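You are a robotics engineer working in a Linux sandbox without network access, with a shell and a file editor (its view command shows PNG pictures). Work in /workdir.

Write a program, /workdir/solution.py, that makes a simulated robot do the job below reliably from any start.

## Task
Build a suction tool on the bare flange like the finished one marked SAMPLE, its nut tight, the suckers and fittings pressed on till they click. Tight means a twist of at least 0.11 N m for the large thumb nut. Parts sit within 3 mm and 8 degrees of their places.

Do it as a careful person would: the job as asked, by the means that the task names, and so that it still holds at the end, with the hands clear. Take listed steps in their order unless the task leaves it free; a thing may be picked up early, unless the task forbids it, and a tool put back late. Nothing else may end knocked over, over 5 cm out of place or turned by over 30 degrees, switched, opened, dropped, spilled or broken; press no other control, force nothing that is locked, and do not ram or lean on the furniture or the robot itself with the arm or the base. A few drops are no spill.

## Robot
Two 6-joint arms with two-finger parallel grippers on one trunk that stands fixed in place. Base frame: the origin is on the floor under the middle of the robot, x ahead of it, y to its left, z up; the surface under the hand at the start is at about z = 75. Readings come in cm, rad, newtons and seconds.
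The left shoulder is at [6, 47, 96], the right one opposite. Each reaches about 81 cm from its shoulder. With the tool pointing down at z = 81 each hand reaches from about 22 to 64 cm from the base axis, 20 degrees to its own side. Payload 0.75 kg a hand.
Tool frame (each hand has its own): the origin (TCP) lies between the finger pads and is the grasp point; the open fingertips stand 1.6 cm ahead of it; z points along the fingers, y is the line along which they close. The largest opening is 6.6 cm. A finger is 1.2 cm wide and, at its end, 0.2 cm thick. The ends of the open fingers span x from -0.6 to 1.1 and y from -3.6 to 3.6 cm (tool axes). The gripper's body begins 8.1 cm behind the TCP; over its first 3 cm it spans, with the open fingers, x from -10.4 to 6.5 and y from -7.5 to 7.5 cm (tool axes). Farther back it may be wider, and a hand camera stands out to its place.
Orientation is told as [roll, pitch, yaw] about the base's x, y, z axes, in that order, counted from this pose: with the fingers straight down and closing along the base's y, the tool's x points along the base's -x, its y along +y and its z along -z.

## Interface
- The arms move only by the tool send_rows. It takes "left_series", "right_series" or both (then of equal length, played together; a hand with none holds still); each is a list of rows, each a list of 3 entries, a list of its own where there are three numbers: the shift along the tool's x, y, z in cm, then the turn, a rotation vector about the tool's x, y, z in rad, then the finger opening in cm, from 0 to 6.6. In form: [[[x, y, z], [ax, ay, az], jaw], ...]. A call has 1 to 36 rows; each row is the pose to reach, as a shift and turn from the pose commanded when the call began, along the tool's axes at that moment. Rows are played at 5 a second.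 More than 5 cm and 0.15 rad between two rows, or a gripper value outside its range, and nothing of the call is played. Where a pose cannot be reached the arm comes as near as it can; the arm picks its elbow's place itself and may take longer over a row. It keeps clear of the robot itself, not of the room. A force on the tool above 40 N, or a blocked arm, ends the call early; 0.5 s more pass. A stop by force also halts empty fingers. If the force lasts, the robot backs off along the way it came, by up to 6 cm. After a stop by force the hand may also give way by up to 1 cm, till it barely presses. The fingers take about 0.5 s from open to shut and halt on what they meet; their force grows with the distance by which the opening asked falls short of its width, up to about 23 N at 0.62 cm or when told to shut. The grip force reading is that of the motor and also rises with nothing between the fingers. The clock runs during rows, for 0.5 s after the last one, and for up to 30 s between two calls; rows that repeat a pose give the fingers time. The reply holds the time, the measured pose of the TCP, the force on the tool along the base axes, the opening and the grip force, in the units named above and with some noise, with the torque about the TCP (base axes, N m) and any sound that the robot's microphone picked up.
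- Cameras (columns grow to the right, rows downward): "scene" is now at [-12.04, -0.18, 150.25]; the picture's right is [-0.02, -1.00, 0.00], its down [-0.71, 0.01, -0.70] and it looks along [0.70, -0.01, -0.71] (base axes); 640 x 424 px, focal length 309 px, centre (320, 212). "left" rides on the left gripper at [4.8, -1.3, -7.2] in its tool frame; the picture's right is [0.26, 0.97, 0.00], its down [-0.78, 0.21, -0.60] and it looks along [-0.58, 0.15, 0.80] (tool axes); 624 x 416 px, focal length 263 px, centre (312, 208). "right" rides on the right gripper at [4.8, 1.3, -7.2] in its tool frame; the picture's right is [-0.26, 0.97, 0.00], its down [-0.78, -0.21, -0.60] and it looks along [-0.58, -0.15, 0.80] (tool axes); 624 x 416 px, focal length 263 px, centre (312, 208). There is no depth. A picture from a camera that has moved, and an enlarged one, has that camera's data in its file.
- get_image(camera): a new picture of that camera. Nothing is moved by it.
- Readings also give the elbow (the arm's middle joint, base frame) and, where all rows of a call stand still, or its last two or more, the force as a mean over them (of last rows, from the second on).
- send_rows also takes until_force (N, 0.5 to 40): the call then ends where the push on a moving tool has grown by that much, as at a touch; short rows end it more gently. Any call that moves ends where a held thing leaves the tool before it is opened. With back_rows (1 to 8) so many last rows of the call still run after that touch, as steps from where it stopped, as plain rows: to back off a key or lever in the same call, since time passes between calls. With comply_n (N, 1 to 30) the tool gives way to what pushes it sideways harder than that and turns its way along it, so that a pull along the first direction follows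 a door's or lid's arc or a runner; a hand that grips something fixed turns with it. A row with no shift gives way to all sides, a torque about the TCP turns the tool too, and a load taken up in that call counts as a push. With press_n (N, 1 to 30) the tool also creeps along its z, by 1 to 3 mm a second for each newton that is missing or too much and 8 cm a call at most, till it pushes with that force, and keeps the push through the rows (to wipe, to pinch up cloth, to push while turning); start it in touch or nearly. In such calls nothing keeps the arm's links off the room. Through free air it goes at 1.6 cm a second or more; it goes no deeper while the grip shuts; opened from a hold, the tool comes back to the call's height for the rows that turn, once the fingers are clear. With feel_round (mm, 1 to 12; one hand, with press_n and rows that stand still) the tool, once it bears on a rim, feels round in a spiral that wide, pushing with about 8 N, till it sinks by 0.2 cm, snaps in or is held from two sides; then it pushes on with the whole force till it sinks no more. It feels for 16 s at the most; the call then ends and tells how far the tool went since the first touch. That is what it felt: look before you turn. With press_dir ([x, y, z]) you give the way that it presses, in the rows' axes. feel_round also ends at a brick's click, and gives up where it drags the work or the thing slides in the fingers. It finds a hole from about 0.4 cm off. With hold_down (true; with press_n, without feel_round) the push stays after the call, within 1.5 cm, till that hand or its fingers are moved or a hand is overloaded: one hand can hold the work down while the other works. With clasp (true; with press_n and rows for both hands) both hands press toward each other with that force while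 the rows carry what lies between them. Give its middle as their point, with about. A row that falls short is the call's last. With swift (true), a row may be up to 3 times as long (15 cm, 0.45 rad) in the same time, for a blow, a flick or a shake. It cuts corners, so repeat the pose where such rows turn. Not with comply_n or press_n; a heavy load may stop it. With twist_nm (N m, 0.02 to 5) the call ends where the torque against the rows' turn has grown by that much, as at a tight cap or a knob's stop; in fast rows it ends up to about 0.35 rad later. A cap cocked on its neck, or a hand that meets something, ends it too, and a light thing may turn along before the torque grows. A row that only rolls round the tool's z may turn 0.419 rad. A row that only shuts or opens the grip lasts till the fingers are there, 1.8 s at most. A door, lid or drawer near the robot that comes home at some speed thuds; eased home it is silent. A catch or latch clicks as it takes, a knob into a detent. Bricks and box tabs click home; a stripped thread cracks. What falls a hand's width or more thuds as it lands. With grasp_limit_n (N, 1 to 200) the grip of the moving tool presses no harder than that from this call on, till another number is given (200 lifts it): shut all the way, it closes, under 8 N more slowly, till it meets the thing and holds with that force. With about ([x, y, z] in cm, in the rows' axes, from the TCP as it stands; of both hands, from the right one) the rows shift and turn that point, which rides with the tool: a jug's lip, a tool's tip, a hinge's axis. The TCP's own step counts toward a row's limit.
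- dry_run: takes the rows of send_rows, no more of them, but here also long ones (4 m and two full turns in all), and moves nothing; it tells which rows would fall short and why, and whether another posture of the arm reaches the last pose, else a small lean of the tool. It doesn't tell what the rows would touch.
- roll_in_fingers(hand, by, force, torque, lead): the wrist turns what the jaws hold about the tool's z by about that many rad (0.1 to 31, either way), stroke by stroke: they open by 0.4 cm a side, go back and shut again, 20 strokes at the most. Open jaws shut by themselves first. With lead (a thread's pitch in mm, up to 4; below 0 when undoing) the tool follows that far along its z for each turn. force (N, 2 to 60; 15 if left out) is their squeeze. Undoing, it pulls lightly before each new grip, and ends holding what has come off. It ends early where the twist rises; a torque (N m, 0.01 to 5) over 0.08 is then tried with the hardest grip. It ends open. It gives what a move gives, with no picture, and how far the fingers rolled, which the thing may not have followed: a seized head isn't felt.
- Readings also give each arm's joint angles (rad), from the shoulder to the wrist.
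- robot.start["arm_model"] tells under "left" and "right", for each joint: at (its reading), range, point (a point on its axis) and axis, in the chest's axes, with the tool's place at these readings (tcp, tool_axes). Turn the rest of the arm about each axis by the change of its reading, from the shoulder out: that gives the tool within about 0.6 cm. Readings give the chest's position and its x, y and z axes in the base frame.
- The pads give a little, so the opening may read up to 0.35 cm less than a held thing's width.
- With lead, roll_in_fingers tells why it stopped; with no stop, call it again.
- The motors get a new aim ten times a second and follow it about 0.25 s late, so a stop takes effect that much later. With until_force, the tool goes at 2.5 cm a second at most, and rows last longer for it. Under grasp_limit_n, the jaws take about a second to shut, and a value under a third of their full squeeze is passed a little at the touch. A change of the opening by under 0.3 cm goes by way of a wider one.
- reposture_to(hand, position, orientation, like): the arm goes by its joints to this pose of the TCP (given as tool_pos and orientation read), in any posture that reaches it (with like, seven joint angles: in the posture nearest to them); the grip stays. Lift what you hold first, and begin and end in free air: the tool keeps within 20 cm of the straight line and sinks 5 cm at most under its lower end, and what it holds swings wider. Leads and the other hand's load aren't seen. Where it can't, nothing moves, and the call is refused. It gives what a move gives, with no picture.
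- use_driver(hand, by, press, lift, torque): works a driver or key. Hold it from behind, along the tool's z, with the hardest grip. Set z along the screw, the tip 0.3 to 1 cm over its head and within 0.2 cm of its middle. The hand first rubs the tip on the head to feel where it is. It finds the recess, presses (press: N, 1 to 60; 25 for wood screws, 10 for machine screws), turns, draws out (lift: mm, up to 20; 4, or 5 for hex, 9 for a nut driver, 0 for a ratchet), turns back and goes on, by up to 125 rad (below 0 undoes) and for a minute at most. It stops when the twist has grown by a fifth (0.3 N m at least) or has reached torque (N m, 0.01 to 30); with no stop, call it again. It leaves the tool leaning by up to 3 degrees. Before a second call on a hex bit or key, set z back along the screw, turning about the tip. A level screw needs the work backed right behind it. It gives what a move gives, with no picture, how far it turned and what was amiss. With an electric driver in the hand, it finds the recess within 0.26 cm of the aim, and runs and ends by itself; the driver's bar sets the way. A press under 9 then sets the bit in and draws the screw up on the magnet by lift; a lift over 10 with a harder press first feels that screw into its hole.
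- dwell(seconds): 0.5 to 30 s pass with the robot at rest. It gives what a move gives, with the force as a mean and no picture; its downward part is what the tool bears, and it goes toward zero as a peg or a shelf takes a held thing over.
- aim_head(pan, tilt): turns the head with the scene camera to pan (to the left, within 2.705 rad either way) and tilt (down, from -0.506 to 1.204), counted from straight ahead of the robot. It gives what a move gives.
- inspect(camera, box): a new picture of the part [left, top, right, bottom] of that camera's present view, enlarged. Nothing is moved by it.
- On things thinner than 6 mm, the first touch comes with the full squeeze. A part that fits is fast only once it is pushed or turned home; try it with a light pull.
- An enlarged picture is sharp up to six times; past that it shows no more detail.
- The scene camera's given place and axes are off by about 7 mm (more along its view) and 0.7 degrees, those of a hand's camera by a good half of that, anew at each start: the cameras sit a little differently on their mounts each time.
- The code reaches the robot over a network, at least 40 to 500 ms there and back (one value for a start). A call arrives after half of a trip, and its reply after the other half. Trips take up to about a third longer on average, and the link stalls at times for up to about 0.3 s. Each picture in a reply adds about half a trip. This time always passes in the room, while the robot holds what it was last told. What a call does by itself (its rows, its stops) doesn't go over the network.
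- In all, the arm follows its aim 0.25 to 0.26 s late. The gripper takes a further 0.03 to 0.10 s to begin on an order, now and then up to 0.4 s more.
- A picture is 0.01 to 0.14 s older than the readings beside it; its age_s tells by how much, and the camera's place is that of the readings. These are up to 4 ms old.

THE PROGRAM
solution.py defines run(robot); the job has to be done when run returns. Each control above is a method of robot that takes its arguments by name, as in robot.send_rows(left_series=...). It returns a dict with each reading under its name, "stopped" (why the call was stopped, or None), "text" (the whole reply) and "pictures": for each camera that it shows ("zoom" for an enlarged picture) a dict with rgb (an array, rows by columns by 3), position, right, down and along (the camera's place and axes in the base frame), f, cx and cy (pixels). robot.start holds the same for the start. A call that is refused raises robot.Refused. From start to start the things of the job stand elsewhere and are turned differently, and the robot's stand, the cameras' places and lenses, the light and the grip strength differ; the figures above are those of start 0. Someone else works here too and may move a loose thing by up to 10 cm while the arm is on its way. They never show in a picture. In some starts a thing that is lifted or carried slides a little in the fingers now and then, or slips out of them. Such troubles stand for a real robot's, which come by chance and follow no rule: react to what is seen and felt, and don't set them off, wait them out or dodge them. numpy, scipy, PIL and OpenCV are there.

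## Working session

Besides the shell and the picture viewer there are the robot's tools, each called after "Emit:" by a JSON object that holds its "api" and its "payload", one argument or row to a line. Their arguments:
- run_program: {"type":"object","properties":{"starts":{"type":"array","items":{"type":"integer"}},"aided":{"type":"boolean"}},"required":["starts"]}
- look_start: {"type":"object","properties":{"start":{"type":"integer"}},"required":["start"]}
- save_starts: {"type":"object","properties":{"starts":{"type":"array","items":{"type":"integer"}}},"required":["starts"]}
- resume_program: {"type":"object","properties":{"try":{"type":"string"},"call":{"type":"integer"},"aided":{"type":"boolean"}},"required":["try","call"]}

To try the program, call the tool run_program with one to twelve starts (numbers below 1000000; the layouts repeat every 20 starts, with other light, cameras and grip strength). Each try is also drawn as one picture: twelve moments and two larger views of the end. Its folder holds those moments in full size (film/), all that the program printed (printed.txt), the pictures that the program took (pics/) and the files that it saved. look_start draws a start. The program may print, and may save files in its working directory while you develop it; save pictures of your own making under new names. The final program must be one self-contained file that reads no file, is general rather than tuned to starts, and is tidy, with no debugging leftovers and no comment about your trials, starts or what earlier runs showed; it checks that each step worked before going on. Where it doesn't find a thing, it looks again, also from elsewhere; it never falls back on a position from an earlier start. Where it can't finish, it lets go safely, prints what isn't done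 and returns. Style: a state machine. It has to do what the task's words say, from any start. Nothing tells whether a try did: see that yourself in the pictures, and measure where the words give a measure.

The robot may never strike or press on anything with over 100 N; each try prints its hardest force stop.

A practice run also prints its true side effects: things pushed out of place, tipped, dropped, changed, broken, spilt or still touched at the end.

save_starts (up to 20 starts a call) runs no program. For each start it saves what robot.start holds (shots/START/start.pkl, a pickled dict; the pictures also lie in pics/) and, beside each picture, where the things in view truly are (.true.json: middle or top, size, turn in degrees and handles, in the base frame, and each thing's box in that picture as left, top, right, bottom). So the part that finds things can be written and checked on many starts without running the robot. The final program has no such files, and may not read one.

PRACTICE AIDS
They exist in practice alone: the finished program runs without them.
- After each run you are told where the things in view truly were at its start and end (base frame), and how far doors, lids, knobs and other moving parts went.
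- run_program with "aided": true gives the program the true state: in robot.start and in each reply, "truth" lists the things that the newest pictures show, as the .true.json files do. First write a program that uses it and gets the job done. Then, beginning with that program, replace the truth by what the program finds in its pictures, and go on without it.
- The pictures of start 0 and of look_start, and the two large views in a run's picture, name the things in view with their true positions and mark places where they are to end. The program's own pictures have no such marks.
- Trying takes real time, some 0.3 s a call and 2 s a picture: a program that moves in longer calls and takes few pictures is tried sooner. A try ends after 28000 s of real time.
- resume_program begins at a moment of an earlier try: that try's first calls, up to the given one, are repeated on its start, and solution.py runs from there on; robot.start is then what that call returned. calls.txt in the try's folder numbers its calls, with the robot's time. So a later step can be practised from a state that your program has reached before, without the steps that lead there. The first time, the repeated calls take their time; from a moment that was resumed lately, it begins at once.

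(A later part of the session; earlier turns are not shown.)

```bash
cd /workdir; python - <<'E'
import cv2,numpy as np
d='runs/054_start229/pics/'
fs='087_zoom 090_zoom 097_zoom 104_left 106_left 109_left 112_left 116_right 118_right 121_right 123_right 127_zoom'.split()
ims=[]
for f in fs:
    im=cv2.resize(cv2.imread(d+f+'.png'),(520,346),interpolation=cv2.INTER_AREA); cv2.putText(im,f,(5,20),0,.6,(0,0,255),2); ims.append(im)
cv2.imwrite('v/a.png',np.vstack([np.hstack(ims[i:i+3]) for i in range(0,12,3)]))
E
cat src/f_planning.py
```

```text
# ---------------------------------------------------------------- planning

class Relief:
    """How high things stand over each cell of the bench, grown sideways by several margins."""

    MARGINS = (0.0, 0.2, 0.4, 0.8, 1.6)

    def __init__(self, bodies=(), heights=None):
        if heights is None:
            heights = np.zeros((round((FAR - NEAR) / CELL), round(2 * SIDE / CELL)), np.float32)
        solids = [apply(frame, corners) for shape, frame in bodies for corners in shape.solids]
        for corners in sorted(solids, key=lambda corners: corners[:, 2].max()):
            cv2.fillConvexPoly(heights, cv2.convexHull(self.cells(corners)), corners[:, 2].max() - BENCH)
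        self.heights = heights
        self.layers = np.dstack([cv2.dilate(heights, disc(margin / CELL)) for margin in self.MARGINS])
        self.layers[self.layers == 0] = -np.inf

    @staticmethod
    def cells(points):
        return np.int32(([SIDE, FAR] - points[..., 1::-1]) / CELL)

    def overlap(self, points):
        """For each set of points and each margin, how far the points would have to rise to be clear."""
        cells = self.cells(points).clip(0, np.array(self.layers.shape[1::-1]) - 1)
        return (self.layers[cells[..., 1], cells[..., 0]] - np.float32(points[..., 2:] - BENCH)).max(-2)

    def crowding(self, points, costs, steep=0.0):
        """For each set of points, the cost of the narrowest margin that it breaks; more beside something steep."""
        overlap = self.overlap(points)
        return np.where(overlap > -0.5 * np.array(self.MARGINS), costs * (1 + steep * (overlap > 1)), 0).max(-1)


class Bench:
    """What is known about the things on the bench, and how far the tool is built."""

    SEARCH_ORDER = (BLACK_ARM, WHITE_ARM, COLLAR, SUCKER, HOSE_FITTING, SILENCER, NUT)
    ROBOT = (ROBOT_DECK, pose([0.8, 0, 0.8]))  # with the distance that the arms keep from it

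    def __init__(self):
        self.flange, self.sample, self.loose = None, None, []
        self.done, self.tight = [], False
        self.clutter = Relief()
        self.flange_was = None  # its pose before the last survey
        self.mirages = []       # parts that a closer look or a try to pick them did not bear out

    @property
    def next_steps(self):
        left = [step for step in STEPS if step not in self.done]
        return [step for step in left if step.kind is left[0].kind]

    @property
    def missing(self):
        """The kind of thing that is needed next but hasn't been found."""
        if self.flange is None:
            return FLANGE
        return next((step.kind for step in self.next_steps if not self.parts(step.kind)), None)

    def parts(self, kind):
        return [thing for thing in self.loose if thing.kind is kind]

    def bodies(self, without=None):
        things = [thing for thing in (self.flange, *self.loose) if thing not in (None, without)]
        return [(thing.shape, thing.frame) for thing in things] + [(SAMPLE, self.sample)] * (self.sample is not None)

    def relief(self, without=None):
        return Relief(self.bodies(without) + [self.ROBOT])

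    def take_stock(self, survey):
        """Looks in the survey for whatever isn't known yet."""
        for body in self.bodies():
            survey.note(*body)
        if self.sample is None:
            self.sample = survey.find_sample()
        if self.flange is None:
            self.flange = survey.find_flange(self.flange_kind, assembly(self.done, self.tight), self.flange_was)
        for kind in self.SEARCH_ORDER:
            missing = sum(step.kind is kind and step not in self.done for step in STEPS) - len(self.parts(kind))
            if missing > 0:
                self.loose += survey.find_parts(kind, missing, [one.middle for one in self.mirages if one.kind is kind])

    def gap_to_plate(self, point):
        """How far a point lies beside the flange's plate, seen from above; less than zero over it."""
        return (abs(apply(inv(self.flange.frame), point)[:2]) - PLATE[0]).max()

    def rests_near(self, kind, place, yaw):
        """Poses in which a part may rest at a place, flat or propped on something, each with its spread."""
        gap = self.gap_to_plate(place)
        for frames, turn in kind.ways_to_rest(place, yaw):
            for frame in frames:
                yield shifted(frame, PLATE_TOP * (gap < 0) * UP), np.array([0.7, 0.7, 0.1, 0.004, 0.004, turn])
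                if abs(gap) < 2 or not kind.round:
                    yield shifted(frame, UP), np.array([0.7, 0.7, 0.6, 0.15, 0.15, max(turn, 0.12)])

    def search_flange(self, picture):
        """Looks for the missing part on the flange's plate and close around it."""
        kind, fits = self.missing, []
        picture.blockers.append((self.flange.shape, self.flange.frame))
        for place in apply(self.flange.frame, grid(*PLATE[0] + 1, 2.6)):
            for yaw in [0] if kind.round else np.arange(8) * np.pi / 8:
                fits += [fit([picture], kind.shape, frame, spread, pose(apply(frame, kind.middle)), 1)
                         for frame, spread in self.rests_near(kind, place, yaw) if kind.round or tilt(frame) < 0.5]
        for found in sorted(fits, key=lambda one: -one.matched * one.share):
            thing = Thing(kind, kind.shape, found.frame, True)
            if found.share > 0.5 and all(norm(thing.middle - other.middle) > 1.2 for other in self.mirages):
                self.loose.append(thing)
                return

    def best_rest(self, thing, pictures):
        """The pose of a part that matches two pictures best, after the share of its edges that match."""
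        rests = [(thing.frame, np.array([0.5, 0.5, 0.06, 0.004, 0.004, 0.06])),
                 *self.rests_near(thing.kind, thing.middle, bearing(thing.frame[:3, 0]))]
        options = []
        for frame, spread in rests:
            first = fit(pictures[:1], thing.shape, frame, spread)
            second = fit(pictures[1:], thing.shape, first.frame, np.maximum(spread / 3, [0, 0, 0.06, 0, 0, 0]))
            share = (first.matched + second.matched) / max(first.seen + second.seen, 60)
            if not thing.kind.round:
                pins = np.r_[pictures[0].shows_pins(thing.shape, first.frame),
                             pictures[1].shows_pins(thing.shape, second.frame)]
                share *= pins.sum() / max(len(pins), 20)
            options.append((share - 0.5 * spread[3], second.frame))
        return max(options, key=lambda option: option[0])

    @property
    def flange_kind(self):
        return FLANGE_WITH_NUT if self.tight else FLANGE

    def rebuild(self):
        self.flange.kind, self.flange.shape = self.flange_kind, assembly(self.done, self.tight)

    def free_spots(self, thing, work_place, count):
        """Poses with room for the thing and the fingers, far apart and as near to both arms as can be."""
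        room = grid(*thing.shape.corners[:, :2].max(0) + ([1.6, 1.6] if thing.kind.round else [0.8, 1.8]), 1.5)
        spots = grid(13, 24, 1.0) + [39, 0, BENCH]
        relief = Relief(self.bodies(thing) + [(assembly(STEPS), work_place), self.ROBOT])
        for yaw in [0] if thing.kind.round else np.arange(8) * np.pi / 8:
            points = spots[:, None] + room @ rot(-yaw * UP)
            costs = (relief.crowding(points, (np.inf, 4, 3, 2, 1)) + self.clutter.crowding(points, (30, 4, 3, 2, 1))
                     + 0.4 * norm(spots[:, :2] - [33, 0]))
            for _ in range(count):
                if np.isfinite(costs.min()):
                    spot = spots[costs.argmin()]
                    costs[norm(spots - spot) < 6] = np.inf
                    yield on_bench(spot, yaw)

    def work_place(self, hands, hemmed):
        """Where to build: upright under both hands, and away from parts that the flange now hems in.

        Gives the flange's pose there (None to leave it where it is) and the parts that are in the way.
        """
        here = levelled(self.flange.frame)
        frames = np.array([here] + [on_bench(spot, bearing(here[:3, 0]) + turn) for turn in (0, 0.4, -0.4)
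                                    for spot in np.mgrid[28:49:1.0, -14:15:1.0].reshape(2, -1).T])
        moving = np.arange(len(frames)) > 0
        near, far = np.sort([norm(frames[:, :2, 3] - hand.shoulder[:2]) for hand in hands], 0)
        plate = apply_each(frames, grid(*PLATE[0], 1.8))
        costs = (100 * (near > np.where(moving, 56.0, 57.3)) + np.interp(far, [53, 58, 61, 72], [0, 1.5, 8, 14])
                 + 7 * ramp(frames[:, 0, 3], 35, 25) ** 2
                 + moving * ((12 if self.done else 2.5) + 0.03 * norm(frames[:, :3, 3] - here[:3, 3])
                             + norm(frames[:, :3, 0] - here[:3, 0]) + self.clutter.crowding(plate, (30, 9, 6, 3, 1))))
        pins = np.array([(rot(drift * UP) @ step.seat[:3, 3])[:2] for step in STEPS if step.carrier for drift in (0, -0.3)])
        blocking = []
        for thing in self.loose:
            points = apply_each(np.linalg.inv(frames), apply(thing.frame, np.vstack(thing.shape.points)[::7]))[..., :2]
            gap = norm((abs(points) - PLATE[0]).clip(min=0)).min(1)
            blocks = moving & (gap < 1.3)
            if thing.kind in (NUT, SUCKER, WHITE_ARM):
                blocks |= norm(points[:, :, None] - pins).min((1, 2)) < np.where(moving, 3.2, 2.3)
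            blocking.append(blocks)
            costs += np.where(blocks, 4, 0.4 * moving * ramp(gap, 2.5, 1.3)) + 60 * (thing in hemmed) * ramp(gap, 5, 3)
        best = costs.argmin()
        return frames[best] if best else None, [thing for thing, blocks in zip(self.loose, blocking) if blocks[best]]


@dataclass
class Transfer:
    """How a thing gets from one pose to another."""

    cost: float
    thing: Thing
    hand: Hand
    grasp: np.ndarray   # the tool in the thing's frame
    width: float        # of the thing in this grasp
    start: np.ndarray
    end: np.ndarray
    step: Step = None   # the step that it does, unless it only puts the thing down


class Planner:
    """Chooses the hand and the grasp for one thing. A thing that is held keeps those of its transfer."""

    DETOUR = 6.0  # the cost of putting the thing down and picking it up again

    def __init__(self, bench, hands, thing, holding=None):
        self.bench, self.thing, self.kind = bench, thing, thing.kind
        if holding:
            self.hands, self.grasps, self.width = [holding.hand], holding.grasp[None], holding.width
        elif thing.upright or self.kind.round:
            self.hands, self.grasps, self.width = hands, self.kind.grasps, self.kind.width
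        else:
            self.hands, self.grasps, self.width = hands, EDGE_GRASPS, ARM_THICKNESS
        self.by_edge = self.width != self.kind.width
        self.relief = bench.relief(thing)
        self.at_start = np.zeros((1, 1, 1)) if holding else self.costs(thing.frame, PICK_SPARE)

    def costs(self, frame, spare, facing=None):
        """What it costs to hold the thing at this frame, by hand, symmetry and grasp."""
        tools = frame @ self.kind.symmetries[:, None] @ self.grasps
        costs = np.array([hand.strain(tools) for hand in self.hands])
        if self.by_edge:
            costs += 12 * abs(self.grasps[:, 1, 1])
        else:
            costs += np.where(abs(tools[..., 2, 1]) > 0.4, np.inf, (tools[..., 2, 1] / 0.15) ** 2)
        usable = np.isfinite(costs).any(0)
        points = apply_each(tools[usable], gripper_points(self.width + spare))
        lowest = points[..., 2].min(1, initial=np.inf) - apply(frame, self.thing.shape.corners)[:, 2].min()
        costs[:, usable] += (self.relief.crowding(points, (np.inf, 7, 3.5, 1.0, 0.2), steep=2)
                             + self.bench.clutter.crowding(points, (5, 3, 2, 1, 0.3)) + 20 * ramp(lowest, 0.15, -0.3))
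        if facing is not None:
            off_middle = norm(apply_each(self.grasps, FINGERTIP[None])[:, 0, :2])
            costs += 0.1 * tools[..., :2, 0] @ (facing - frame[:3, 3])[:2] + 20 * ramp(off_middle, 0.7, 4)
            costs[:, usable] += [self.relief.crowding(apply_each(tools[usable], hand.sight_line), (np.inf, 12, 8, 4, 0))
                                 for hand in self.hands]
        return costs

    def link(self, at_start, start, at_end, end, step=None):
        total = at_start.min(1) + at_end.min(1)
        hand, grasp = np.unravel_index(total.argmin(), total.shape)
        first, last = (self.kind.symmetries[costs[hand, :, grasp].argmin()] for costs in (at_start, at_end))
        return Transfer(total.min(), self.thing, self.hands[hand], self.grasps[grasp], self.width,
                        start @ first, end @ last, step)

    def to_frame(self, frame):
        return self.link(self.at_start, self.thing.frame, self.costs(frame, RELEASE_SPARE), frame)

    def in_place(self, step):
        """Takes hold of a part that is already on its way into its seat."""
        costs = self.costs(self.thing.frame, PICK_SPARE, self.bench.flange.position).clip(max=1e3)
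        return self.link(costs, self.thing.frame, costs, self.thing.frame, step)

    def to_seat(self, step, flange, start=None):
        seat = flange @ step.seat
        origin = (self.at_start, self.thing.frame) if start is None else (self.costs(start, PICK_SPARE), start)
        return self.link(*origin, self.costs(seat, RELEASE_SPARE, flange[:3, 3]), seat, step)

    def to_free_spot(self, hands, flange):
        """Puts the thing where it is out of the way and easy to take to its seat, standing if that can be."""
        step = next(step for step in STEPS if step.kind is self.kind and step not in self.bench.done)
        onward, options = Planner(self.bench, hands, self.thing), []
        for spot in self.bench.free_spots(self.thing, flange, 4):
            frames = [spot]
            if self.by_edge:
                frames = [self.kind.resting(apply(flat, [0, -1.4, 0]), spin(flat), TIPPING)
                          for flat in spot @ self.kind.symmetries]
            elif not self.thing.upright:
                frames += [self.kind.resting(spot[:3, 3], yaw, ON_SIDE) for yaw in np.arange(6) * np.pi / 3]
            for frame in frames:
                options.append(self.to_frame(frame))
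                options[-1].cost += self.DETOUR + min(onward.to_seat(step, flange, frame).cost, 30 + 10 * tilt(frame))
        if not options:
            raise Setback(f"there is no room for the {self.kind.name}")
        return min(options, key=lambda transfer: transfer.cost)
```

View /workdir/v/a.png

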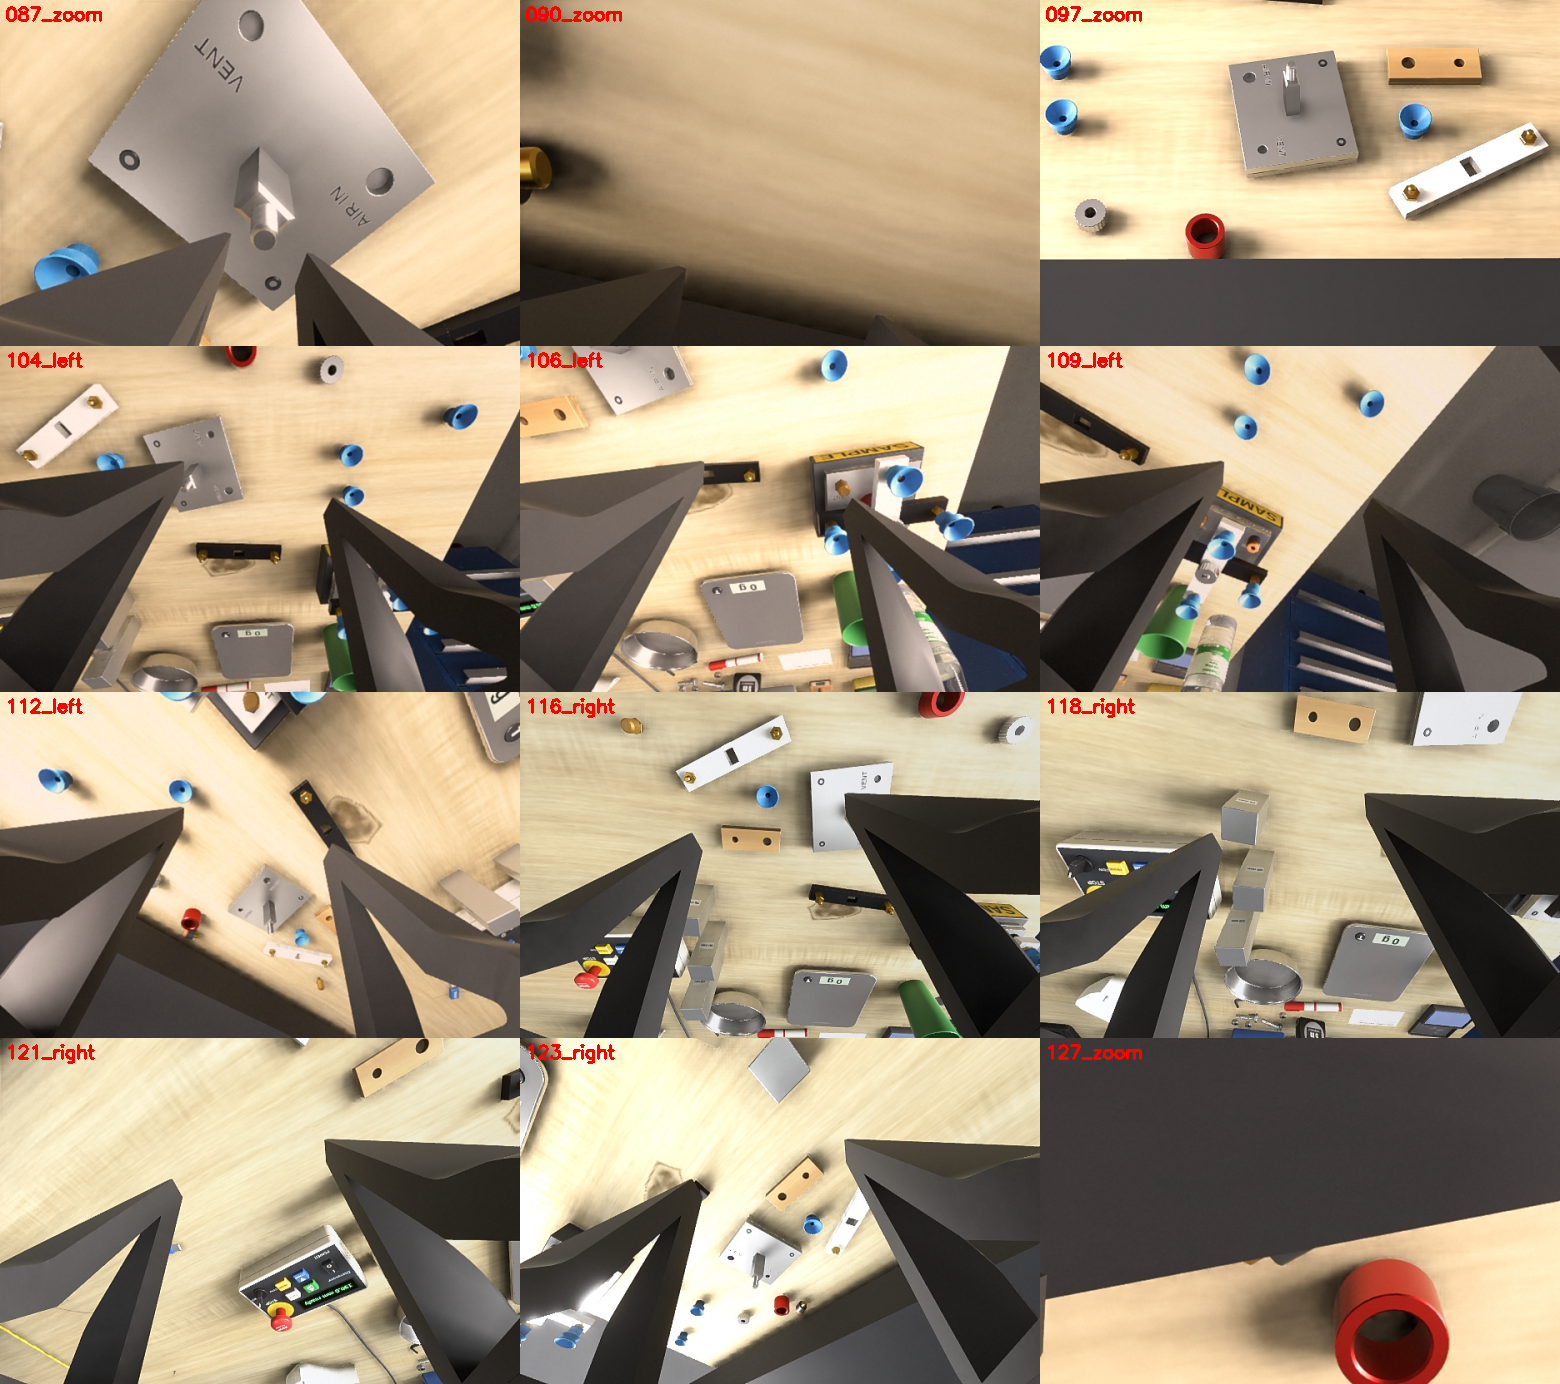

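```bash
cd /workdir; cat src/e_hand.py; grep -n "ROBOT_DECK" -A3 src/b_shapes.py; grep -n "class Kind" -A75 src/b_shapes.py
```

```text
# ---------------------------------------------------------------- the arms

OPEN = 6.6
PICK_SPARE, RELEASE_SPARE = 1.8, 1.1  # how much wider than a part the fingers open


class Setback(Exception):
    """Something did not go as planned."""


def zoom_box(whole, points, margin):
    """The part of a camera's whole view, in its proportions, that holds these points."""
    pixels = whole.project(points)
    scale = whole.focal / norm(points - whole.eye).mean()
    low, high = (pixels.min(0) - margin * scale).clip(0, whole.size), (pixels.max(0) + margin * scale).clip(0, whole.size)
    half = whole.size / 2 * np.clip(((high - low) / whole.size).max(), max(1 / 6, scale / 45), 0.98)
    middle = np.clip((low + high) / 2, half, whole.size - half)
    return np.rint(np.r_[middle - half, middle + half]).astype(int).tolist()


class Hand:
    """One arm: its true pose from the readings, and moves that allow for its soft joints."""

    FRICTION = np.array([3.7, 13, 0, 7.5, 0.8, 1.6, 4.9]) / 1000         # how far a moving joint trails
    GIVE = 1 / np.array([43, 200, np.inf, 227, 35, 37, 10]) / 100        # rad per N cm
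    WRIST = 20.0                                                         # from the wrist's centre to the TCP
    SETTLE = 0.1                                                         # how far it sinks on after a move down
    ROLL = 2.8                                                           # how far the tool rolls either way
    LENGTH, REACH = 60.6, 59.2                                           # shoulder to wrist: straight, and as used

    def __init__(self, robot, side):
        start = robot.start
        self.robot, self.side = robot, side
        self.model = start["arm_model"][side]
        self.tool = rigid(pose(self.model["tcp"], np.array(self.model["tool_axes"]).T))
        self.chest = pose(start["chest position"], np.array(start["chest axes"]).T)
        self.calibrated = False
        self.zero = np.zeros(7)    # what the joints' readings lack
        self.origin = np.zeros(3)  # the shift from the arm's own frame to that of the head camera
        self.sense = np.zeros(7)   # the way that each joint moved last
        self.bias = np.zeros(7)    # how far each joint trails beyond what is known
        self.load = 0.0
        self.width = 0.0           # of what the fingers took last
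        self.jaw = OPEN
        self.clicked = False       # whether the part in hand has clicked home, and not popped out since
        self.read(start)
        self.given_mount = inv(self.reading) @ Picture.given_frame(start["pictures"][side])
        self.mount = self.given_mount
        self.restart_command()

    # kinematics

    def forward(self, joints):
        """The tool pose and the Jacobian at these joint angles."""
        frame, axes, points = self.chest, [], []
        for axis, point, turn in zip(unit(np.array(self.model["axis"])), self.model["point"],
                                     joints - self.model["at"]):
            axes.append(frame[:3, :3] @ axis)
            points.append(apply(frame, point))
            turned = rot(axis * turn)
            frame = frame @ pose(point - turned @ point, turned)
        frame = frame @ self.tool
        return frame, np.hstack([np.cross(axes, frame[:3, 3] - points), axes]).T

    def solve(self, goal, near=None):
        """The joint angles for a tool pose, with the wrist bent the usual way."""
        joints = np.array(self.joints if near is None else near)
        joints[6] += spin(inv(self.forward(joints)[0]) @ goal)
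        weights = np.array([1, 1, 1, 20, 20, 20])
        for _ in range(40):
            frame, jacobian = self.forward(joints)
            miss = weights * np.r_[goal[:3, 3] - frame[:3, 3], rotvec(goal[:3, :3] @ frame[:3, :3].T)]
            if norm(miss) < 1e-3:
                break
            jacobian = weights[:, None] * jacobian
            change = np.linalg.solve(jacobian.T @ jacobian + 0.3 * np.eye(7), jacobian.T @ miss)
            joints += change * min(1, 0.4 / abs(change).max())
            joints[3] = max(joints[3], 0.25)
        if joints[5] < 0:
            joints[4:] = joints[4] + np.pi, -joints[5], joints[6] + np.pi
        return np.r_[joints[:4], wrap(joints[4:])]

    def correction(self, joints, zero):
        """Takes a pose as it is read to the true one, given the joints' zero errors."""
        return self.forward(joints + zero)[0] @ inv(self.forward(joints)[0])

    def shift_origin(self, by):
        self.origin = self.origin + by
        self.chest, self.reading, self.command = (shifted(f, by) for f in (self.chest, self.reading, self.command))

    @property
    def frame(self):
        return self.correction(self.joints, self.zero) @ self.reading

    @property
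    def shoulder(self):
        return apply(self.chest, self.model["point"][1])

    @property
    def home(self):
        """Where the hand waits, out of the other's way and of the head camera's view."""
        return pose([30, 42 * np.sign(self.shoulder[1]), 104], tool_axes(0))

    @property
    def sight_line(self):
        """Points in the tool frame that have to be free for the camera to see a held part."""
        return np.linspace(FINGERTIP, self.mount[:3, 3], 20)[9:]

    @property
    def rolled(self):
        return self.joints[6] * np.sign(self.tool[:3, 2] @ self.model["axis"][6])

    def toward(self, point):
        return bearing(point - self.shoulder)

    def strain(self, tools):
        """How awkward these tool poses are for the arm; infinite where it cannot take them."""
        fingers, closing = tools[..., :3, 2], tools[..., :3, 1]
        out = tools[..., :3, 3] - self.WRIST * fingers - self.shoulder
        stretch, out = norm(out), unit(out)
        bend = np.arccos(np.clip(stretch / self.LENGTH, 0, 1))
        forearm = out * np.cos(bend)[..., None] - unit(UP - out * out[..., 2:]) * np.sin(bend)[..., None]
        hinge = unit(np.cross(forearm, fingers))
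        swing, flex, roll, lean = (np.arccos((one * other).sum(-1).clip(-1, 1)) for one, other in (
            (unit(np.cross(UP, out)), hinge), (forearm, fingers), (hinge, closing), (-UP, fingers)))
        possible = ((stretch < self.REACH - 0.4) & (np.arcsin(out[..., 2]) + bend > 0.22) & (swing < 1.3)
                    & (flex > 0.35) & (flex < 2.05) & (roll < self.ROLL) & (lean < 0.9)
                    & (abs(out[..., 1]) < 3.4 * out[..., 0]))
        return np.where(possible, 1.5 * ramp(stretch, 55, 59) ** 2 + (lean / 0.45) ** 2 + (roll / 4) ** 2, np.inf)

    def within_reach(self, goal):
        """The goal, leaning about the fingertips as far as the arm's length asks."""
        tip = apply(goal, FINGERTIP)
        for lean in np.arange(0, 0.9, 0.01):
            leaning = tool_at(tip, rot(-lean * level(self.toward(tip) + np.pi / 2)) @ goal[:3, :3])
            if norm(apply(leaning, -self.WRIST * UP) - self.shoulder) < self.REACH:
                return leaning
        raise Setback("a pose lies out of reach")

    # readings and pictures

    def read(self, reply):
        turn = Rotation.from_euler("xyz", reply[f"{self.side}_orientation"]).as_matrix()
        self.reading = pose(reply[f"{self.side}_tool_pos"] + self.origin, turn @ tool_axes(0))
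        self.joints = np.array(reply[f"{self.side}_joint angles"], float)
        self.opening = reply[f"{self.side}_gripper_width"]
        self.push = reply[f"{self.side}_force"][2]
        self.twist = reply[f"{self.side}_wrist_torque"][2]
        heard = str(reply.get("heard"))
        if "snap" in heard or "pop" in heard:
            self.clicked = heard.rfind("snap") > heard.rfind("pop")

    def look(self, points=None, margin=0.5):
        """A picture from the hand's camera, enlarged about the given points."""
        if points is None:
            reply = self.robot.get_image(camera=self.side)
        else:
            whole = Picture(self.robot.start["pictures"][self.side], self.frame @ self.mount)
            reply = self.robot.inspect(camera=self.side, box=zoom_box(whole, points, margin))
        shot = reply["pictures"][self.side if points is None else "zoom"]
        self.reading = shifted(Picture.given_frame(shot), self.origin) @ inv(self.given_mount)
        frame = self.frame
        return Picture(shot, frame @ self.mount, [(finger_shape(round(self.opening, 2)), frame)])

    # moves

    def lead(self, joints, push=0.0):
        """How far the command has to lie ahead of these joints to bear the arm's weight and to push down."""
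        lever = -self.forward(joints)[1][2]
        upper, fore = lever[1] - lever[3], lever[3] - lever[5]
        sag = np.r_[0, 0.71 * upper + 0.17 * fore, 0, 0.32 * fore, 0.37 * lever[4:]] / 1000
        return self.bias - sag + self.FRICTION * self.sense + self.GIVE * lever * (push - self.load)

    def restart_command(self):
        """Takes the commanded pose from the readings, after the robot has changed it by itself."""
        joints = self.solve(self.reading)
        self.sense, self.bias = np.zeros(7), np.zeros(7)
        self.command = self.forward(joints + self.lead(joints, self.push + self.load))[0]

    def play(self, commands, jaws=None, **options):
        """Sends commanded poses as rows. True if they were all played in full."""
        jaws = [self.jaw] * len(commands) if jaws is None else jaws
        for first in range(0, len(commands), 36):
            rows = []
            for command, jaw in zip(commands[first:first + 36], jaws[first:]):
                change = inv(self.command) @ command
                rows.append([change[:3, 3].tolist(), rotvec(change[:3, :3]).tolist(), float(np.clip(jaw, 0, OPEN))])
            reply = self.robot.send_rows(**{f"{self.side}_series": rows}, **options)
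            self.command, self.jaw = command, jaw
            self.read(reply)
            if reply["stopped"] or "out of reach" in reply["text"]:
                self.restart_command()
                if reply["stopped"]:
                    raise Setback(reply["stopped"])
                return False
        return True

    def follow(self, goals, push=None, rest=1, **options):
        """Leads the tool through true poses: in free air, or in touch and bearing down with this push."""
        joints, commands = self.solve(self.reading), [self.command]
        for goal in goals:
            before, joints = joints, self.solve(goal, joints) - self.zero
            self.sense = np.clip(self.sense + (joints - before) / 0.004, -1, 1)
            commands += between(commands[-1], self.forward(joints + self.lead(joints, push or 0))[0], 4.9, 0.148)
        if self.play(commands[1:] + commands[-1:] * rest, **options) and push is None:
            self.note_bias()

    def note_bias(self):
        joints = self.solve(self.reading)
        self.bias = self.bias + 0.3 * wrap(self.solve(self.command) - joints - self.lead(joints))

    def path(self, start, goal, stride):
        """Poses on the straight way to the goal, with the wrist turning the way that it can."""
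        first, last = self.solve(start), self.solve(goal)
        turns = [self.forward(first + share * (last - first))[0][:3, :3] for share in np.linspace(0, 1, 7)]
        turn = 6 * max(norm(rotvec(one.T @ other)) for one, other in zip(turns, turns[1:]))
        here, there = apply(start, FINGERTIP), apply(goal, FINGERTIP)
        count = int(max(norm(there - here) / stride, turn / 0.135)) + 1
        return [self.within_reach(tool_at(here + share * (there - here),
                                          self.forward(first + share * (last - first))[0][:3, :3]))
                for share in np.arange(1, count + 1) / count]

    def move(self, *corners, stride=3.0, **options):
        goals = [self.frame]
        for corner in corners:
            goals += goals[-1:] + self.path(goals[-1], self.within_reach(corner), stride)
        self.follow(goals[2:], **options)

    def untwist(self):
        """Brings the arm back to its usual posture, high above the bench, if its wrist has turned over."""
        if abs(self.joints[4]) > 2.2 or self.joints[5] < 0:
            self.rise(BENCH + 28 - self.frame[2, 3], stride=2)
            home = shifted(self.home, -self.origin)
            self.read(self.robot.reposture_to(hand=self.side, position=home[:3, 3].tolist(), orientation=[0, 0, 0],
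                                              like=self.solve(self.home, self.model["at"]).tolist()))
            self.restart_command()

    def rise(self, by, stride=1.0, **options):
        self.move(shifted(self.frame, by * UP), stride=stride, **options)

    def relax(self, push=0.0):
        """Takes the strain out of the arm where it stands, but for this push."""
        joints = self.solve(self.reading)
        self.sense = np.zeros(7)
        self.play(between(self.command, self.forward(joints + self.lead(joints, push))[0], 0.8, 0.1))

    def swung(self, point, by, turn=0.0):
        """The command that shifts a point riding with the tool sideways by the wrist, which has little friction."""
        joints = self.solve(self.command)
        frame, jacobian = self.forward(self.joints + self.zero)
        sweep = jacobian[:3, 4:] + np.cross(jacobian[3:, 4:].T, point - frame[:3, 3]).T
        change = np.linalg.solve(np.vstack([sweep[:2], jacobian[5, 4:]]), [by[0], by[1], turn])
        joints[4:] += change / max(1, abs(change).max() / 0.07)
        return self.forward(joints)[0]

    def line_up(self, point, goal, tolerance, touching=False):
        """Nudges the tool till, seen from above, it stands to this point as it would at the goal."""
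        for _ in range(3):
            off = self.frame @ inv(goal)
            here, turn = apply(off, point), -spin(off)
            if norm((point - here)[:2]) < tolerance and abs(turn) < 0.02:
                return
            if self.play([self.swung(here, 0.75 * (point - here), turn)] * 2) and not touching:
                self.note_bias()

    def wiggle(self, point, target, radius, turn):
        """Leads a point round a small circle twice while drawing it toward the target, and rocks the tool by turn."""
        pull = (2.5 * (target - point)).clip(-0.4, 0.4)
        self.play([self.swung(point, pull + radius * level(angle), turn * np.sin(1.5 * angle))
                   for angle in np.arange(16) * np.pi / 4] + [self.command])

    def roll_to(self, angle):
        """Rolls the tool about its z to this angle from the middle of the wrist's range, easing off at the end."""
        by = angle - self.rolled
        turns = np.linspace(0, by, int(abs(by) / 0.41) + 2)[1:]
        turns = np.r_[turns[:-1], by - np.array([0.3, 0.06, 0]) * turns[0]]
        self.play([self.command @ pose(axes=rot(turn * UP)) for turn in turns])

    def mean_twist(self):
        twists = []
        for _ in range(3):
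            self.play([self.command])
            twists.append(self.twist)
        return np.mean(twists)

    def wrist_friction(self):
        """The twist that is read when the empty hand rolls on."""
        twists = []
        for angle in 0.1 * np.arange(7) - self.ROLL:
            self.roll_to(angle)
            twists.append(self.mean_twist())
        return np.mean(twists[1:])

    def set_jaw(self, *openings):
        self.play([self.command] * len(openings), openings)

    @property
    def holds(self):
        return max(self.width - 0.9, 0.3) < self.opening < self.width + 0.4

    def grip(self, kind, width=None):
        self.width = width or kind.width
        self.set_jaw(*(self.width + np.array([0.8, 0.4, 0.0, -0.4])), 0, 0)
        if not self.holds:
            raise Setback(f"the fingers have missed the {kind.name}")
        self.load = kind.weight

    def let_go(self, opening, push=0.0):
        """Opens the fingers. A push keeps them from drawing a fitting out of its catch as they do."""
        self.load = 0.0
        self.relax(push)
        self.set_jaw(*np.linspace(self.opening, opening, 3), opening)


def calibrate_camera(hand):
    """Finds where the camera sits on the hand, from the fingers in its picture."""
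    picture, fingers, edges = hand.look(), finger_shape(hand.opening), Shape()
    picture.blockers, edges.points, edges.tangents = [], fingers.points, fingers.tangents
    found = fit([picture], edges, hand.frame, [0.4] * 3 + [0.003] * 3, hand.frame)
    return found.share, inv(found.frame) @ picture.frame


def calibrate_joints(hand, sightings, flange):
    """The joints' zero errors, the camera's remaining offset and the flange's pose that explain the sightings."""
    def unpack(values):
        return np.insert(values[:6], 2, 0), motion(values[6:12]), on_bench(values[12:14], values[14])

    def misses(values):
        zero, offset, frame = unpack(values)
        out = [values[:12] / ([0.017, 0.012, 0.012, 0.04, 0.04, 0.05] + [0.04] * 3 + [0.003] * 3)]
        for joints, reading, seen in sightings:
            miss = inv(frame) @ hand.correction(joints, zero) @ reading @ offset @ hand.mount @ seen
            out += [miss[:3, 3] / 0.05, rotvec(miss[:3, :3]) / 0.003]
        return np.concatenate(out)

    best = least_squares(misses, np.r_[np.zeros(12), flange[:2, 3], bearing(flange[:3, 0])])
    if abs(best.fun).max() > 6:
        raise Setback("the views of the flange disagree")
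    return unpack(best.x)


173:ROBOT_DECK = Shape().solid(rectangle(17.8, 60), 78, rectangle(17.8, 60), 82.5)
174-
175-
176-# ---------------------------------------------------------------- the parts and the plan
179:class Kind:
180-    name: str
181-    shape: Shape
182-    colours: str
183-    face: tuple         # half length, half width and height of the face that shows them
184-    width: float        # across the fingers
185-    grip: float         # the height of the point that the fingers hold
186-    depth: float        # how far behind the fingertips that point lies
187-    turns: int          # in how many ways round its axis it looks the same
188-    rests: tuple = ()   # the rotations from upright in which it lies still
189-    weight: float = 0.0
190-
191-    @property
192-    def round(self):
193-        return self.turns > 2
194-
195-    @property
196-    def pale(self):
197-        """Whether it may have the colour of a brightly lit bench."""
198-        return self.colours == "grey"
199-
200-    @property
201-    def middle(self):
202-        return UP * self.shape.corners[:, 2].max() / 2
203-
204-    def resting(self, position, yaw=0.0, rest=(0, 0, 0)):
205-        """The pose in which it rests on the bench with its middle over this position."""
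206-        frame = on_bench(position, yaw) @ pose(axes=rot(rest)) @ pose(-self.middle)
207-        return shifted(frame, (BENCH - apply(frame, self.shape.corners)[:, 2].min()) * UP)
208-
209-    def ways_to_rest(self, position, yaw):
210-        """For standing and for each way of lying, poses all round and how far a true one may be turned from them."""
211-        for rest in ((0, 0, 0), *self.rests):
212-            lying = abs(np.sin(norm(rest))) > 0.1
213-            ways = 1 if not lying else 8 if self.round else 2
214-            frames = [self.resting(position, yaw + way * 2 * np.pi / ways, rest) for way in range(ways)]
215-            yield frames, 0.06 if not self.round else 0.25 if lying else 1e-4
216-
217-    @cached_property
218-    def symmetries(self):
219-        return np.array([pose(axes=rot(UP * index * 2 * np.pi / self.turns)) for index in range(self.turns)])
220-
221-    @cached_property
222-    def grasps(self):
223-        """The tool poses that hold it, in its own frame."""
224-        headings = np.arange(24) * np.pi / 12 if self.turns == 1 else [0]
225-        leans = np.pi / 24 * (np.arange(6) if self.turns == 1 else np.arange(-24, 24) if self.round else np.arange(-3, 5))
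226-        alongs, grasps = (0, 2, -2, 4, -4) if self.turns == 2 else [0], []
227-        for lean in leans:
228-            height, depth = (self.grip, self.depth) if abs(lean) < 1.6 else (0.75 * self.grip, 0.35)
229-            pad = FINGERTIP - depth * np.array([0.08, 0, 1])
230-            grasps += [tool_at(np.array([along, 0, height]), tool_axes(heading, lean), pad)
231-                       for heading in headings for along in alongs]
232-        return np.array(grasps)
233-
234-
235-ON_EDGE, ON_SIDE, ON_HEAD = (np.pi / 2, 0, 0), (0, np.pi / 2, 0), (0, np.pi, 0)
236-TIPPING = (0.85, 0, 0)  # a cross arm that is let go like this settles flat
237-ARM_THICKNESS = 1.0
238-EDGE_GRASPS = np.array([  # for a cross arm that has fallen over
239-    pose(axes=rot(ON_EDGE).T)
240-    @ tool_at([along, -ARM_THICKNESS / 2, 0.8], rot([-cant, 0, 0]) @ tool_axes(heading, lean), FINGERTIP - 0.4 * UP)
241-    for heading in (0, np.pi) for lean in np.pi / 18 * np.arange(-3, 4) for cant in (0, 0.35)
242-    for along in (1.6, -1.6, 3.4, -3.4)])
243-FLANGE = Kind("flange", flange_shape(), "grey", (5.2, 4.6, 1.5), 0.8, 6.85, 0.5, 1, weight=4.3)
244-HOSE_FITTING = Kind(
245-    "hose fitting",
246-    Shape().lathe([(0.485, 0), (0.485, 0.78), (0.9, 0.78), (0.9, 2.0), (0.716, 2.0), (0.716, 2.46)], [0, 2, 3, 5])
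247-    .circle(0.378, 2.48), "orange black", (0.6, 0.6, 2.4), 1.8, 1.7, 0.38, 24, (ON_SIDE, ON_HEAD))
248-SILENCER = Kind(
249-    "silencer",
250-    Shape().lathe([(0.339, 0), (0.339, 0.77), (0.72, 0.77), (0.685, 1.2), (0.685, 2.39), (0.484, 2.6)], [0, 4, 5]),
251-    "brass", (0.7, 0.7, 1.7), 1.4, 1.75, 0.4, 24, (ON_SIDE,))
252-COLLAR = Kind(
253-    "red collar", Shape().lathe([(1.5, 0.02), (1.5, 2.38)], [0, 1]).circle(1.088, 2.4).circle(1.088, 0),
254-    "red", (1.4, 1.4, 1.3), 3.0, 1.2, 0.4, 24, (ON_SIDE,))
```

```bash
cd /workdir; python - <<'E'
import cv2,numpy as np
d='runs/054_start229/pics/'
fs='007_zoom 090_zoom 127_zoom 129_zoom 163_zoom 167_zoom 169_zoom'.split()
ims=[]
for f in fs:
    im=cv2.resize(cv2.imread(d+f+'.png'),(480,320),interpolation=cv2.INTER_AREA); cv2.putText(im,f,(5,20),0,.6,(0,0,255),2); ims.append(im)
im=cv2.imread(d+'123_right.png')[280:360,280:400]; ims.append(cv2.resize(im,(480,320),interpolation=cv2.INTER_CUBIC))
im=cv2.imread(d+'112_left.png')[240:320,170:290]; ims.append(cv2.resize(im,(480,320),interpolation=cv2.INTER_CUBIC))
cv2.imwrite('v/b.png',np.vstack([np.hstack(ims[i:i+3]) for i in range(0,9,3)]))
E
sed -n 80,200p dev.py; cat runs/054_start229/pics/090_zoom.json; grep -n "class Picture" -A95 src/c_vision.py
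```

```text
    g=inv(j.transfer.grasp); k=j.transfer.thing.kind
    j._h='held %s %s %s w%.2f'%(shares(),apply(g,k.grip*UP),np.degrees(g[:2,2]).round(1),j.hand.opening)
  hook(cls,'sight_held',after=held)
  def err(j):
    d=inv(j.transfer.end)@j.held_frame
    return d[:3,3],deg(d).round(1)
  hook(cls,'sight_seat',after=lambda r,j,*a,**k:log("  seat",N[0],j._h,'| fl',shares(),'err',*err(j),'Fz',j.hand.push,tr(j.transfer.thing.kind.name,j.held_frame[:3,3]),tr('flange')))
  hook(cls,'release',before=lambda j,*a,**k:log('  release',N[0],*err(j),'Fz',j.hand.push))
  hook(cls,'nut_height',after=lambda r,j,*a:log('  nut',N[0],shares(),r,tr('thumb nut'),tr('flange')))
  hook(cls,'find_on_flange',after=lambda r,j,s,*a:log('  onflange',s.kind.name,shares(),(inv(j.bench.flange.frame@s.seat)@r.frame)[:3,3],deg(inv(j.bench.flange.frame@s.seat)@r.frame)))
hook(Job,'holds_fast',after=lambda r,j:log('PRINT',N[0],'pull test',r))
hook(Job,'grip_higher',before=lambda j:log('    anew',N[0]))
hook(Job,'pick',after=lambda r,j:log('  ',j._h,'Fz',j.hand.push))
hook(Hand,'wiggle',before=lambda h,p,g,r,t:log('    wiggle',N[0],r,p-g,'Fz',h.push))
hook(Hand,"line_up",after=lambda r,h,p,g,*a:log('    lined',N[0],apply(h.frame@inv(g),p)-p))
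TW=[]
hook(Hand,'roll_to',after=lambda r,h,by:TW.append('%.1f:%.2f'%(h.rolled,h.twist)) if h.jaw==0 else None)
hook(Hand,'mean_twist',after=lambda r,h:TW.append('[%.2f]'%r))
hook(Job,'nip_nut',after=lambda r,j,*a:(log('    nip',N[0],r,a[1:],'Fz',j.hand.push,'w',j.hand.opening,*TW),TW.clear()))
hook(Job,'run_nut_down',after=lambda r,j,*a:(log('    stroke',N[0],r,'Fz',j.hand.push,'w',j.hand.opening,*TW),TW.clear()))
hook(Job,'examine',after=lambda r,j:log('PRINT',N[0],'examined',r.name,j.suspect.middle[:2],'t%.0f'%np.degrees(tilt(j.suspect.frame)),np.sort(np.array(SH)[-len(SH)//2*2:,0].reshape(-1,2).mean(1))[::-1][:3] if len(SH)%2==0 else '',SH.clear() or tr(j.suspect.kind.name,j.suspect.middle)))
def pr(*a): log('PRINT',N[0],*a,shares())
core.PATIENCE=80
core.print=pr
def run(robot):
    shutil.copy('/workdir/core.py','core_used.txt')
    now=robot.start; robot=R(robot)
    try:
        if now.get('clock',1)>0:
            import resume
            return resume.go(robot,now)
        n=int(os.getcwd().split('start')[-1])
        if n>=970000:
            import scen; scen.topple_short(robot,n)
        elif n>=960000:
            import scen; MUTE[0]=.3; scen.stuck(robot,n)
        elif n>=950000:
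            import scen; scen.pops(robot,n)
        elif n>=940000:
            import scen; scen.leaning(robot,n)
        elif n>=930000:
            import scen; scen.over(robot,n)
        elif n>=920000:
            import scen; scen.fallen(robot,n)
        elif n>=910000:
            import scen; MUTE[0]=.3; scen.topple(robot,n)
        elif n>=900000:
            import scen; scen.go(robot,n)
        else: core.run(robot)
    except Exception:
        log(traceback.format_exc()); print('CRASH',traceback.format_exc()[-300:])
    log('END call',N[0],'t',LAST.get('clock'),'real',int(time.time()-T0),'pics',PICS[0],'cpu',int(time.process_time()),'MB',__import__('resource').getrusage(0).ru_maxrss//1000)
def resumed(robot,now,folder,ck):
    robot.start=rec.load('/workdir/runs/'+folder)[0][2]; N[0]=int(ck.split('_')[0])
    return load_job(f'/workdir/runs/{folder}/ck/{ck}.pkl',robot)
{"position": [28.74, -1.32, 88.91], "right": [0.2578, -0.9644, -0.0591], "down": [-0.5915, -0.206, 0.7795], "along": [-0.7639, -0.1661, -0.6236], "f": 624.7, "cx": 310.8, "cy": 460.7, "age_s": 0.029}3:class Picture:
4-    """A picture with its camera's pose, and the (shape, pose) pairs that block its view."""
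5-
6-    DIRECTIONS = 8
7-
8-    def __init__(self, shot, frame=None, blockers=()):
9-        self.rgb = np.ascontiguousarray(shot["rgb"], np.uint8)
10-        self.size = np.array(self.rgb.shape[1::-1])
11-        self.focal = shot["f"]
12-        self.centre = np.array([shot["cx"], shot["cy"]]) - 0.5
13-        self.frame = self.given_frame(shot) if frame is None else frame
14-        self.blockers = list(blockers)
15-
16-    @staticmethod
17-    def given_frame(shot):
18-        return rigid(pose(shot["position"], np.array([shot["right"], shot["down"], shot["along"]]).T))
19-
20-    @property
21-    def eye(self):
22-        return self.frame[:3, 3]
23-
24-    @property
25-    def lens(self):
26-        return np.array([[self.focal, 0, self.centre[0]], [0, self.focal, self.centre[1]], [0, 0, 1]])
27-
28-    def project(self, points):
29-        local = (np.asarray(points) - self.eye) @ self.frame[:3, :3]
30-        return self.centre + self.focal * local[..., :2] / np.maximum(local[..., 2:], 0.01)
31-
32-    def at_height(self, pixels, z):
33-        """Where the rays through these pixels meet the level z."""
34-        flat = (np.asarray(pixels, float) - self.centre) / self.focal
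35-        rays = np.concatenate([flat, np.ones_like(flat[..., :1])], -1) @ self.frame[:3, :3].T
36-        return self.eye + rays * (z - self.eye[2]) / np.minimum(rays[..., 2:], -1e-3)
37-
38-    def shows(self, pixels, border=3):
39-        return ((pixels > border) & (pixels < self.size - 1 - border)).all(-1)
40-
41-    def blocked(self, points):
42-        hidden = np.zeros(len(points), bool)
43-        for shape, frame in self.blockers:
44-            back = inv(frame)
45-            hidden |= shape.hides(apply(back, self.eye), apply(back, points), 0.08)
46-        return hidden
47-
48-    @cached_property
49-    def tones(self):
50-        """Brightness and two colour differences, on a scale that evens out the light."""
51-        root = np.sqrt(cv2.GaussianBlur(self.rgb.astype(np.float32), (0, 0), 0.9) + 8)
52-        return cv2.transform(root, np.float32([[0.4, 0.4, 0.4], [1, -1, 0], [0.5, 0.5, -1]]))
53-
54-    @cached_property
55-    def gradient(self):
56-        """The direction and the strength of the change of colour at each pixel."""
57-        smooth = cv2.GaussianBlur(self.tones, (0, 0), 0.8)
58-        dx, dy = cv2.Sobel(smooth, -1, 1, 0) / 8, cv2.Sobel(smooth, -1, 0, 1) / 8
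59-        xx, xy, yy = (np.einsum("ijk,ijk->ij", one, other) for one, other in ((dx, dx), (dx, dy), (dy, dy)))
60-        return 0.5 * np.arctan2(2 * xy, xx - yy), np.sqrt(xx + yy)
61-
62-    @cached_property
63-    def edge_distances(self):
64-        """For each direction, every pixel's distance from the nearest edge that faces that way."""
65-        angle, strength = self.gradient
66-        strength = strength * (100 / max(0.045, 2.2 * np.median(strength)))
67-        edges = cv2.Canny(np.int16(strength * np.cos(angle)), np.int16(strength * np.sin(angle)),
68-                          100, 200, L2gradient=True) > 0
69-        maps = np.full((self.DIRECTIONS, self.size[1] + 2, self.size[0] + 2), 999, np.float32)
70-        for index in range(self.DIRECTIONS):
71-            facing = np.cos(2 * (angle - index * np.pi / self.DIRECTIONS)) > 0.75
72-            maps[index, 1:-1, 1:-1] = cv2.distanceTransform(np.uint8(~(edges & facing)), cv2.DIST_L2, 3).clip(max=999)
73-        return maps
74-
75-    @cached_property
76-    def brassy(self):
77-        """The pixels on and beside things that are much yellower than the bench."""
78-        yellow = self.tones[..., 2] / self.tones[..., 0]
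79-        return cv2.dilate(yellow, np.ones((7, 7))) > np.median(yellow) + 0.1
80-
81-    def shows_pins(self, shape, frame):
82-        """For each point in view on a cross arm's pins, whether there is brass to be seen."""
83-        points = self.visible_edges(shape, frame)[0]
84-        columns, rows = np.int32(self.project(apply(frame, points[points[:, 2] > 1.1 * ARM_THICKNESS]))).T
85-        return self.brassy[rows, columns]
86-
87-    def edge_distance(self, pixels, normals):
88-        direction = np.rint(np.arctan2(normals[..., 1], normals[..., 0]) * self.DIRECTIONS / np.pi)
89-        at = np.clip(np.rint(pixels) + 1, 0, self.size + 1).astype(int)
90-        return self.edge_distances[direction.astype(int) % self.DIRECTIONS, at[..., 1], at[..., 0]]
91-
92-    def trace(self, points, tangents):
93-        """The pixels of edge points and the edges' normals there."""
94-        pixels = self.project(points)
95-        along = unit(self.project(points + 0.01 * tangents) - pixels)
96-        return pixels, along[..., ::-1] * [1, -1]
97-
98-    def visible_edges(self, shape, frame):
```

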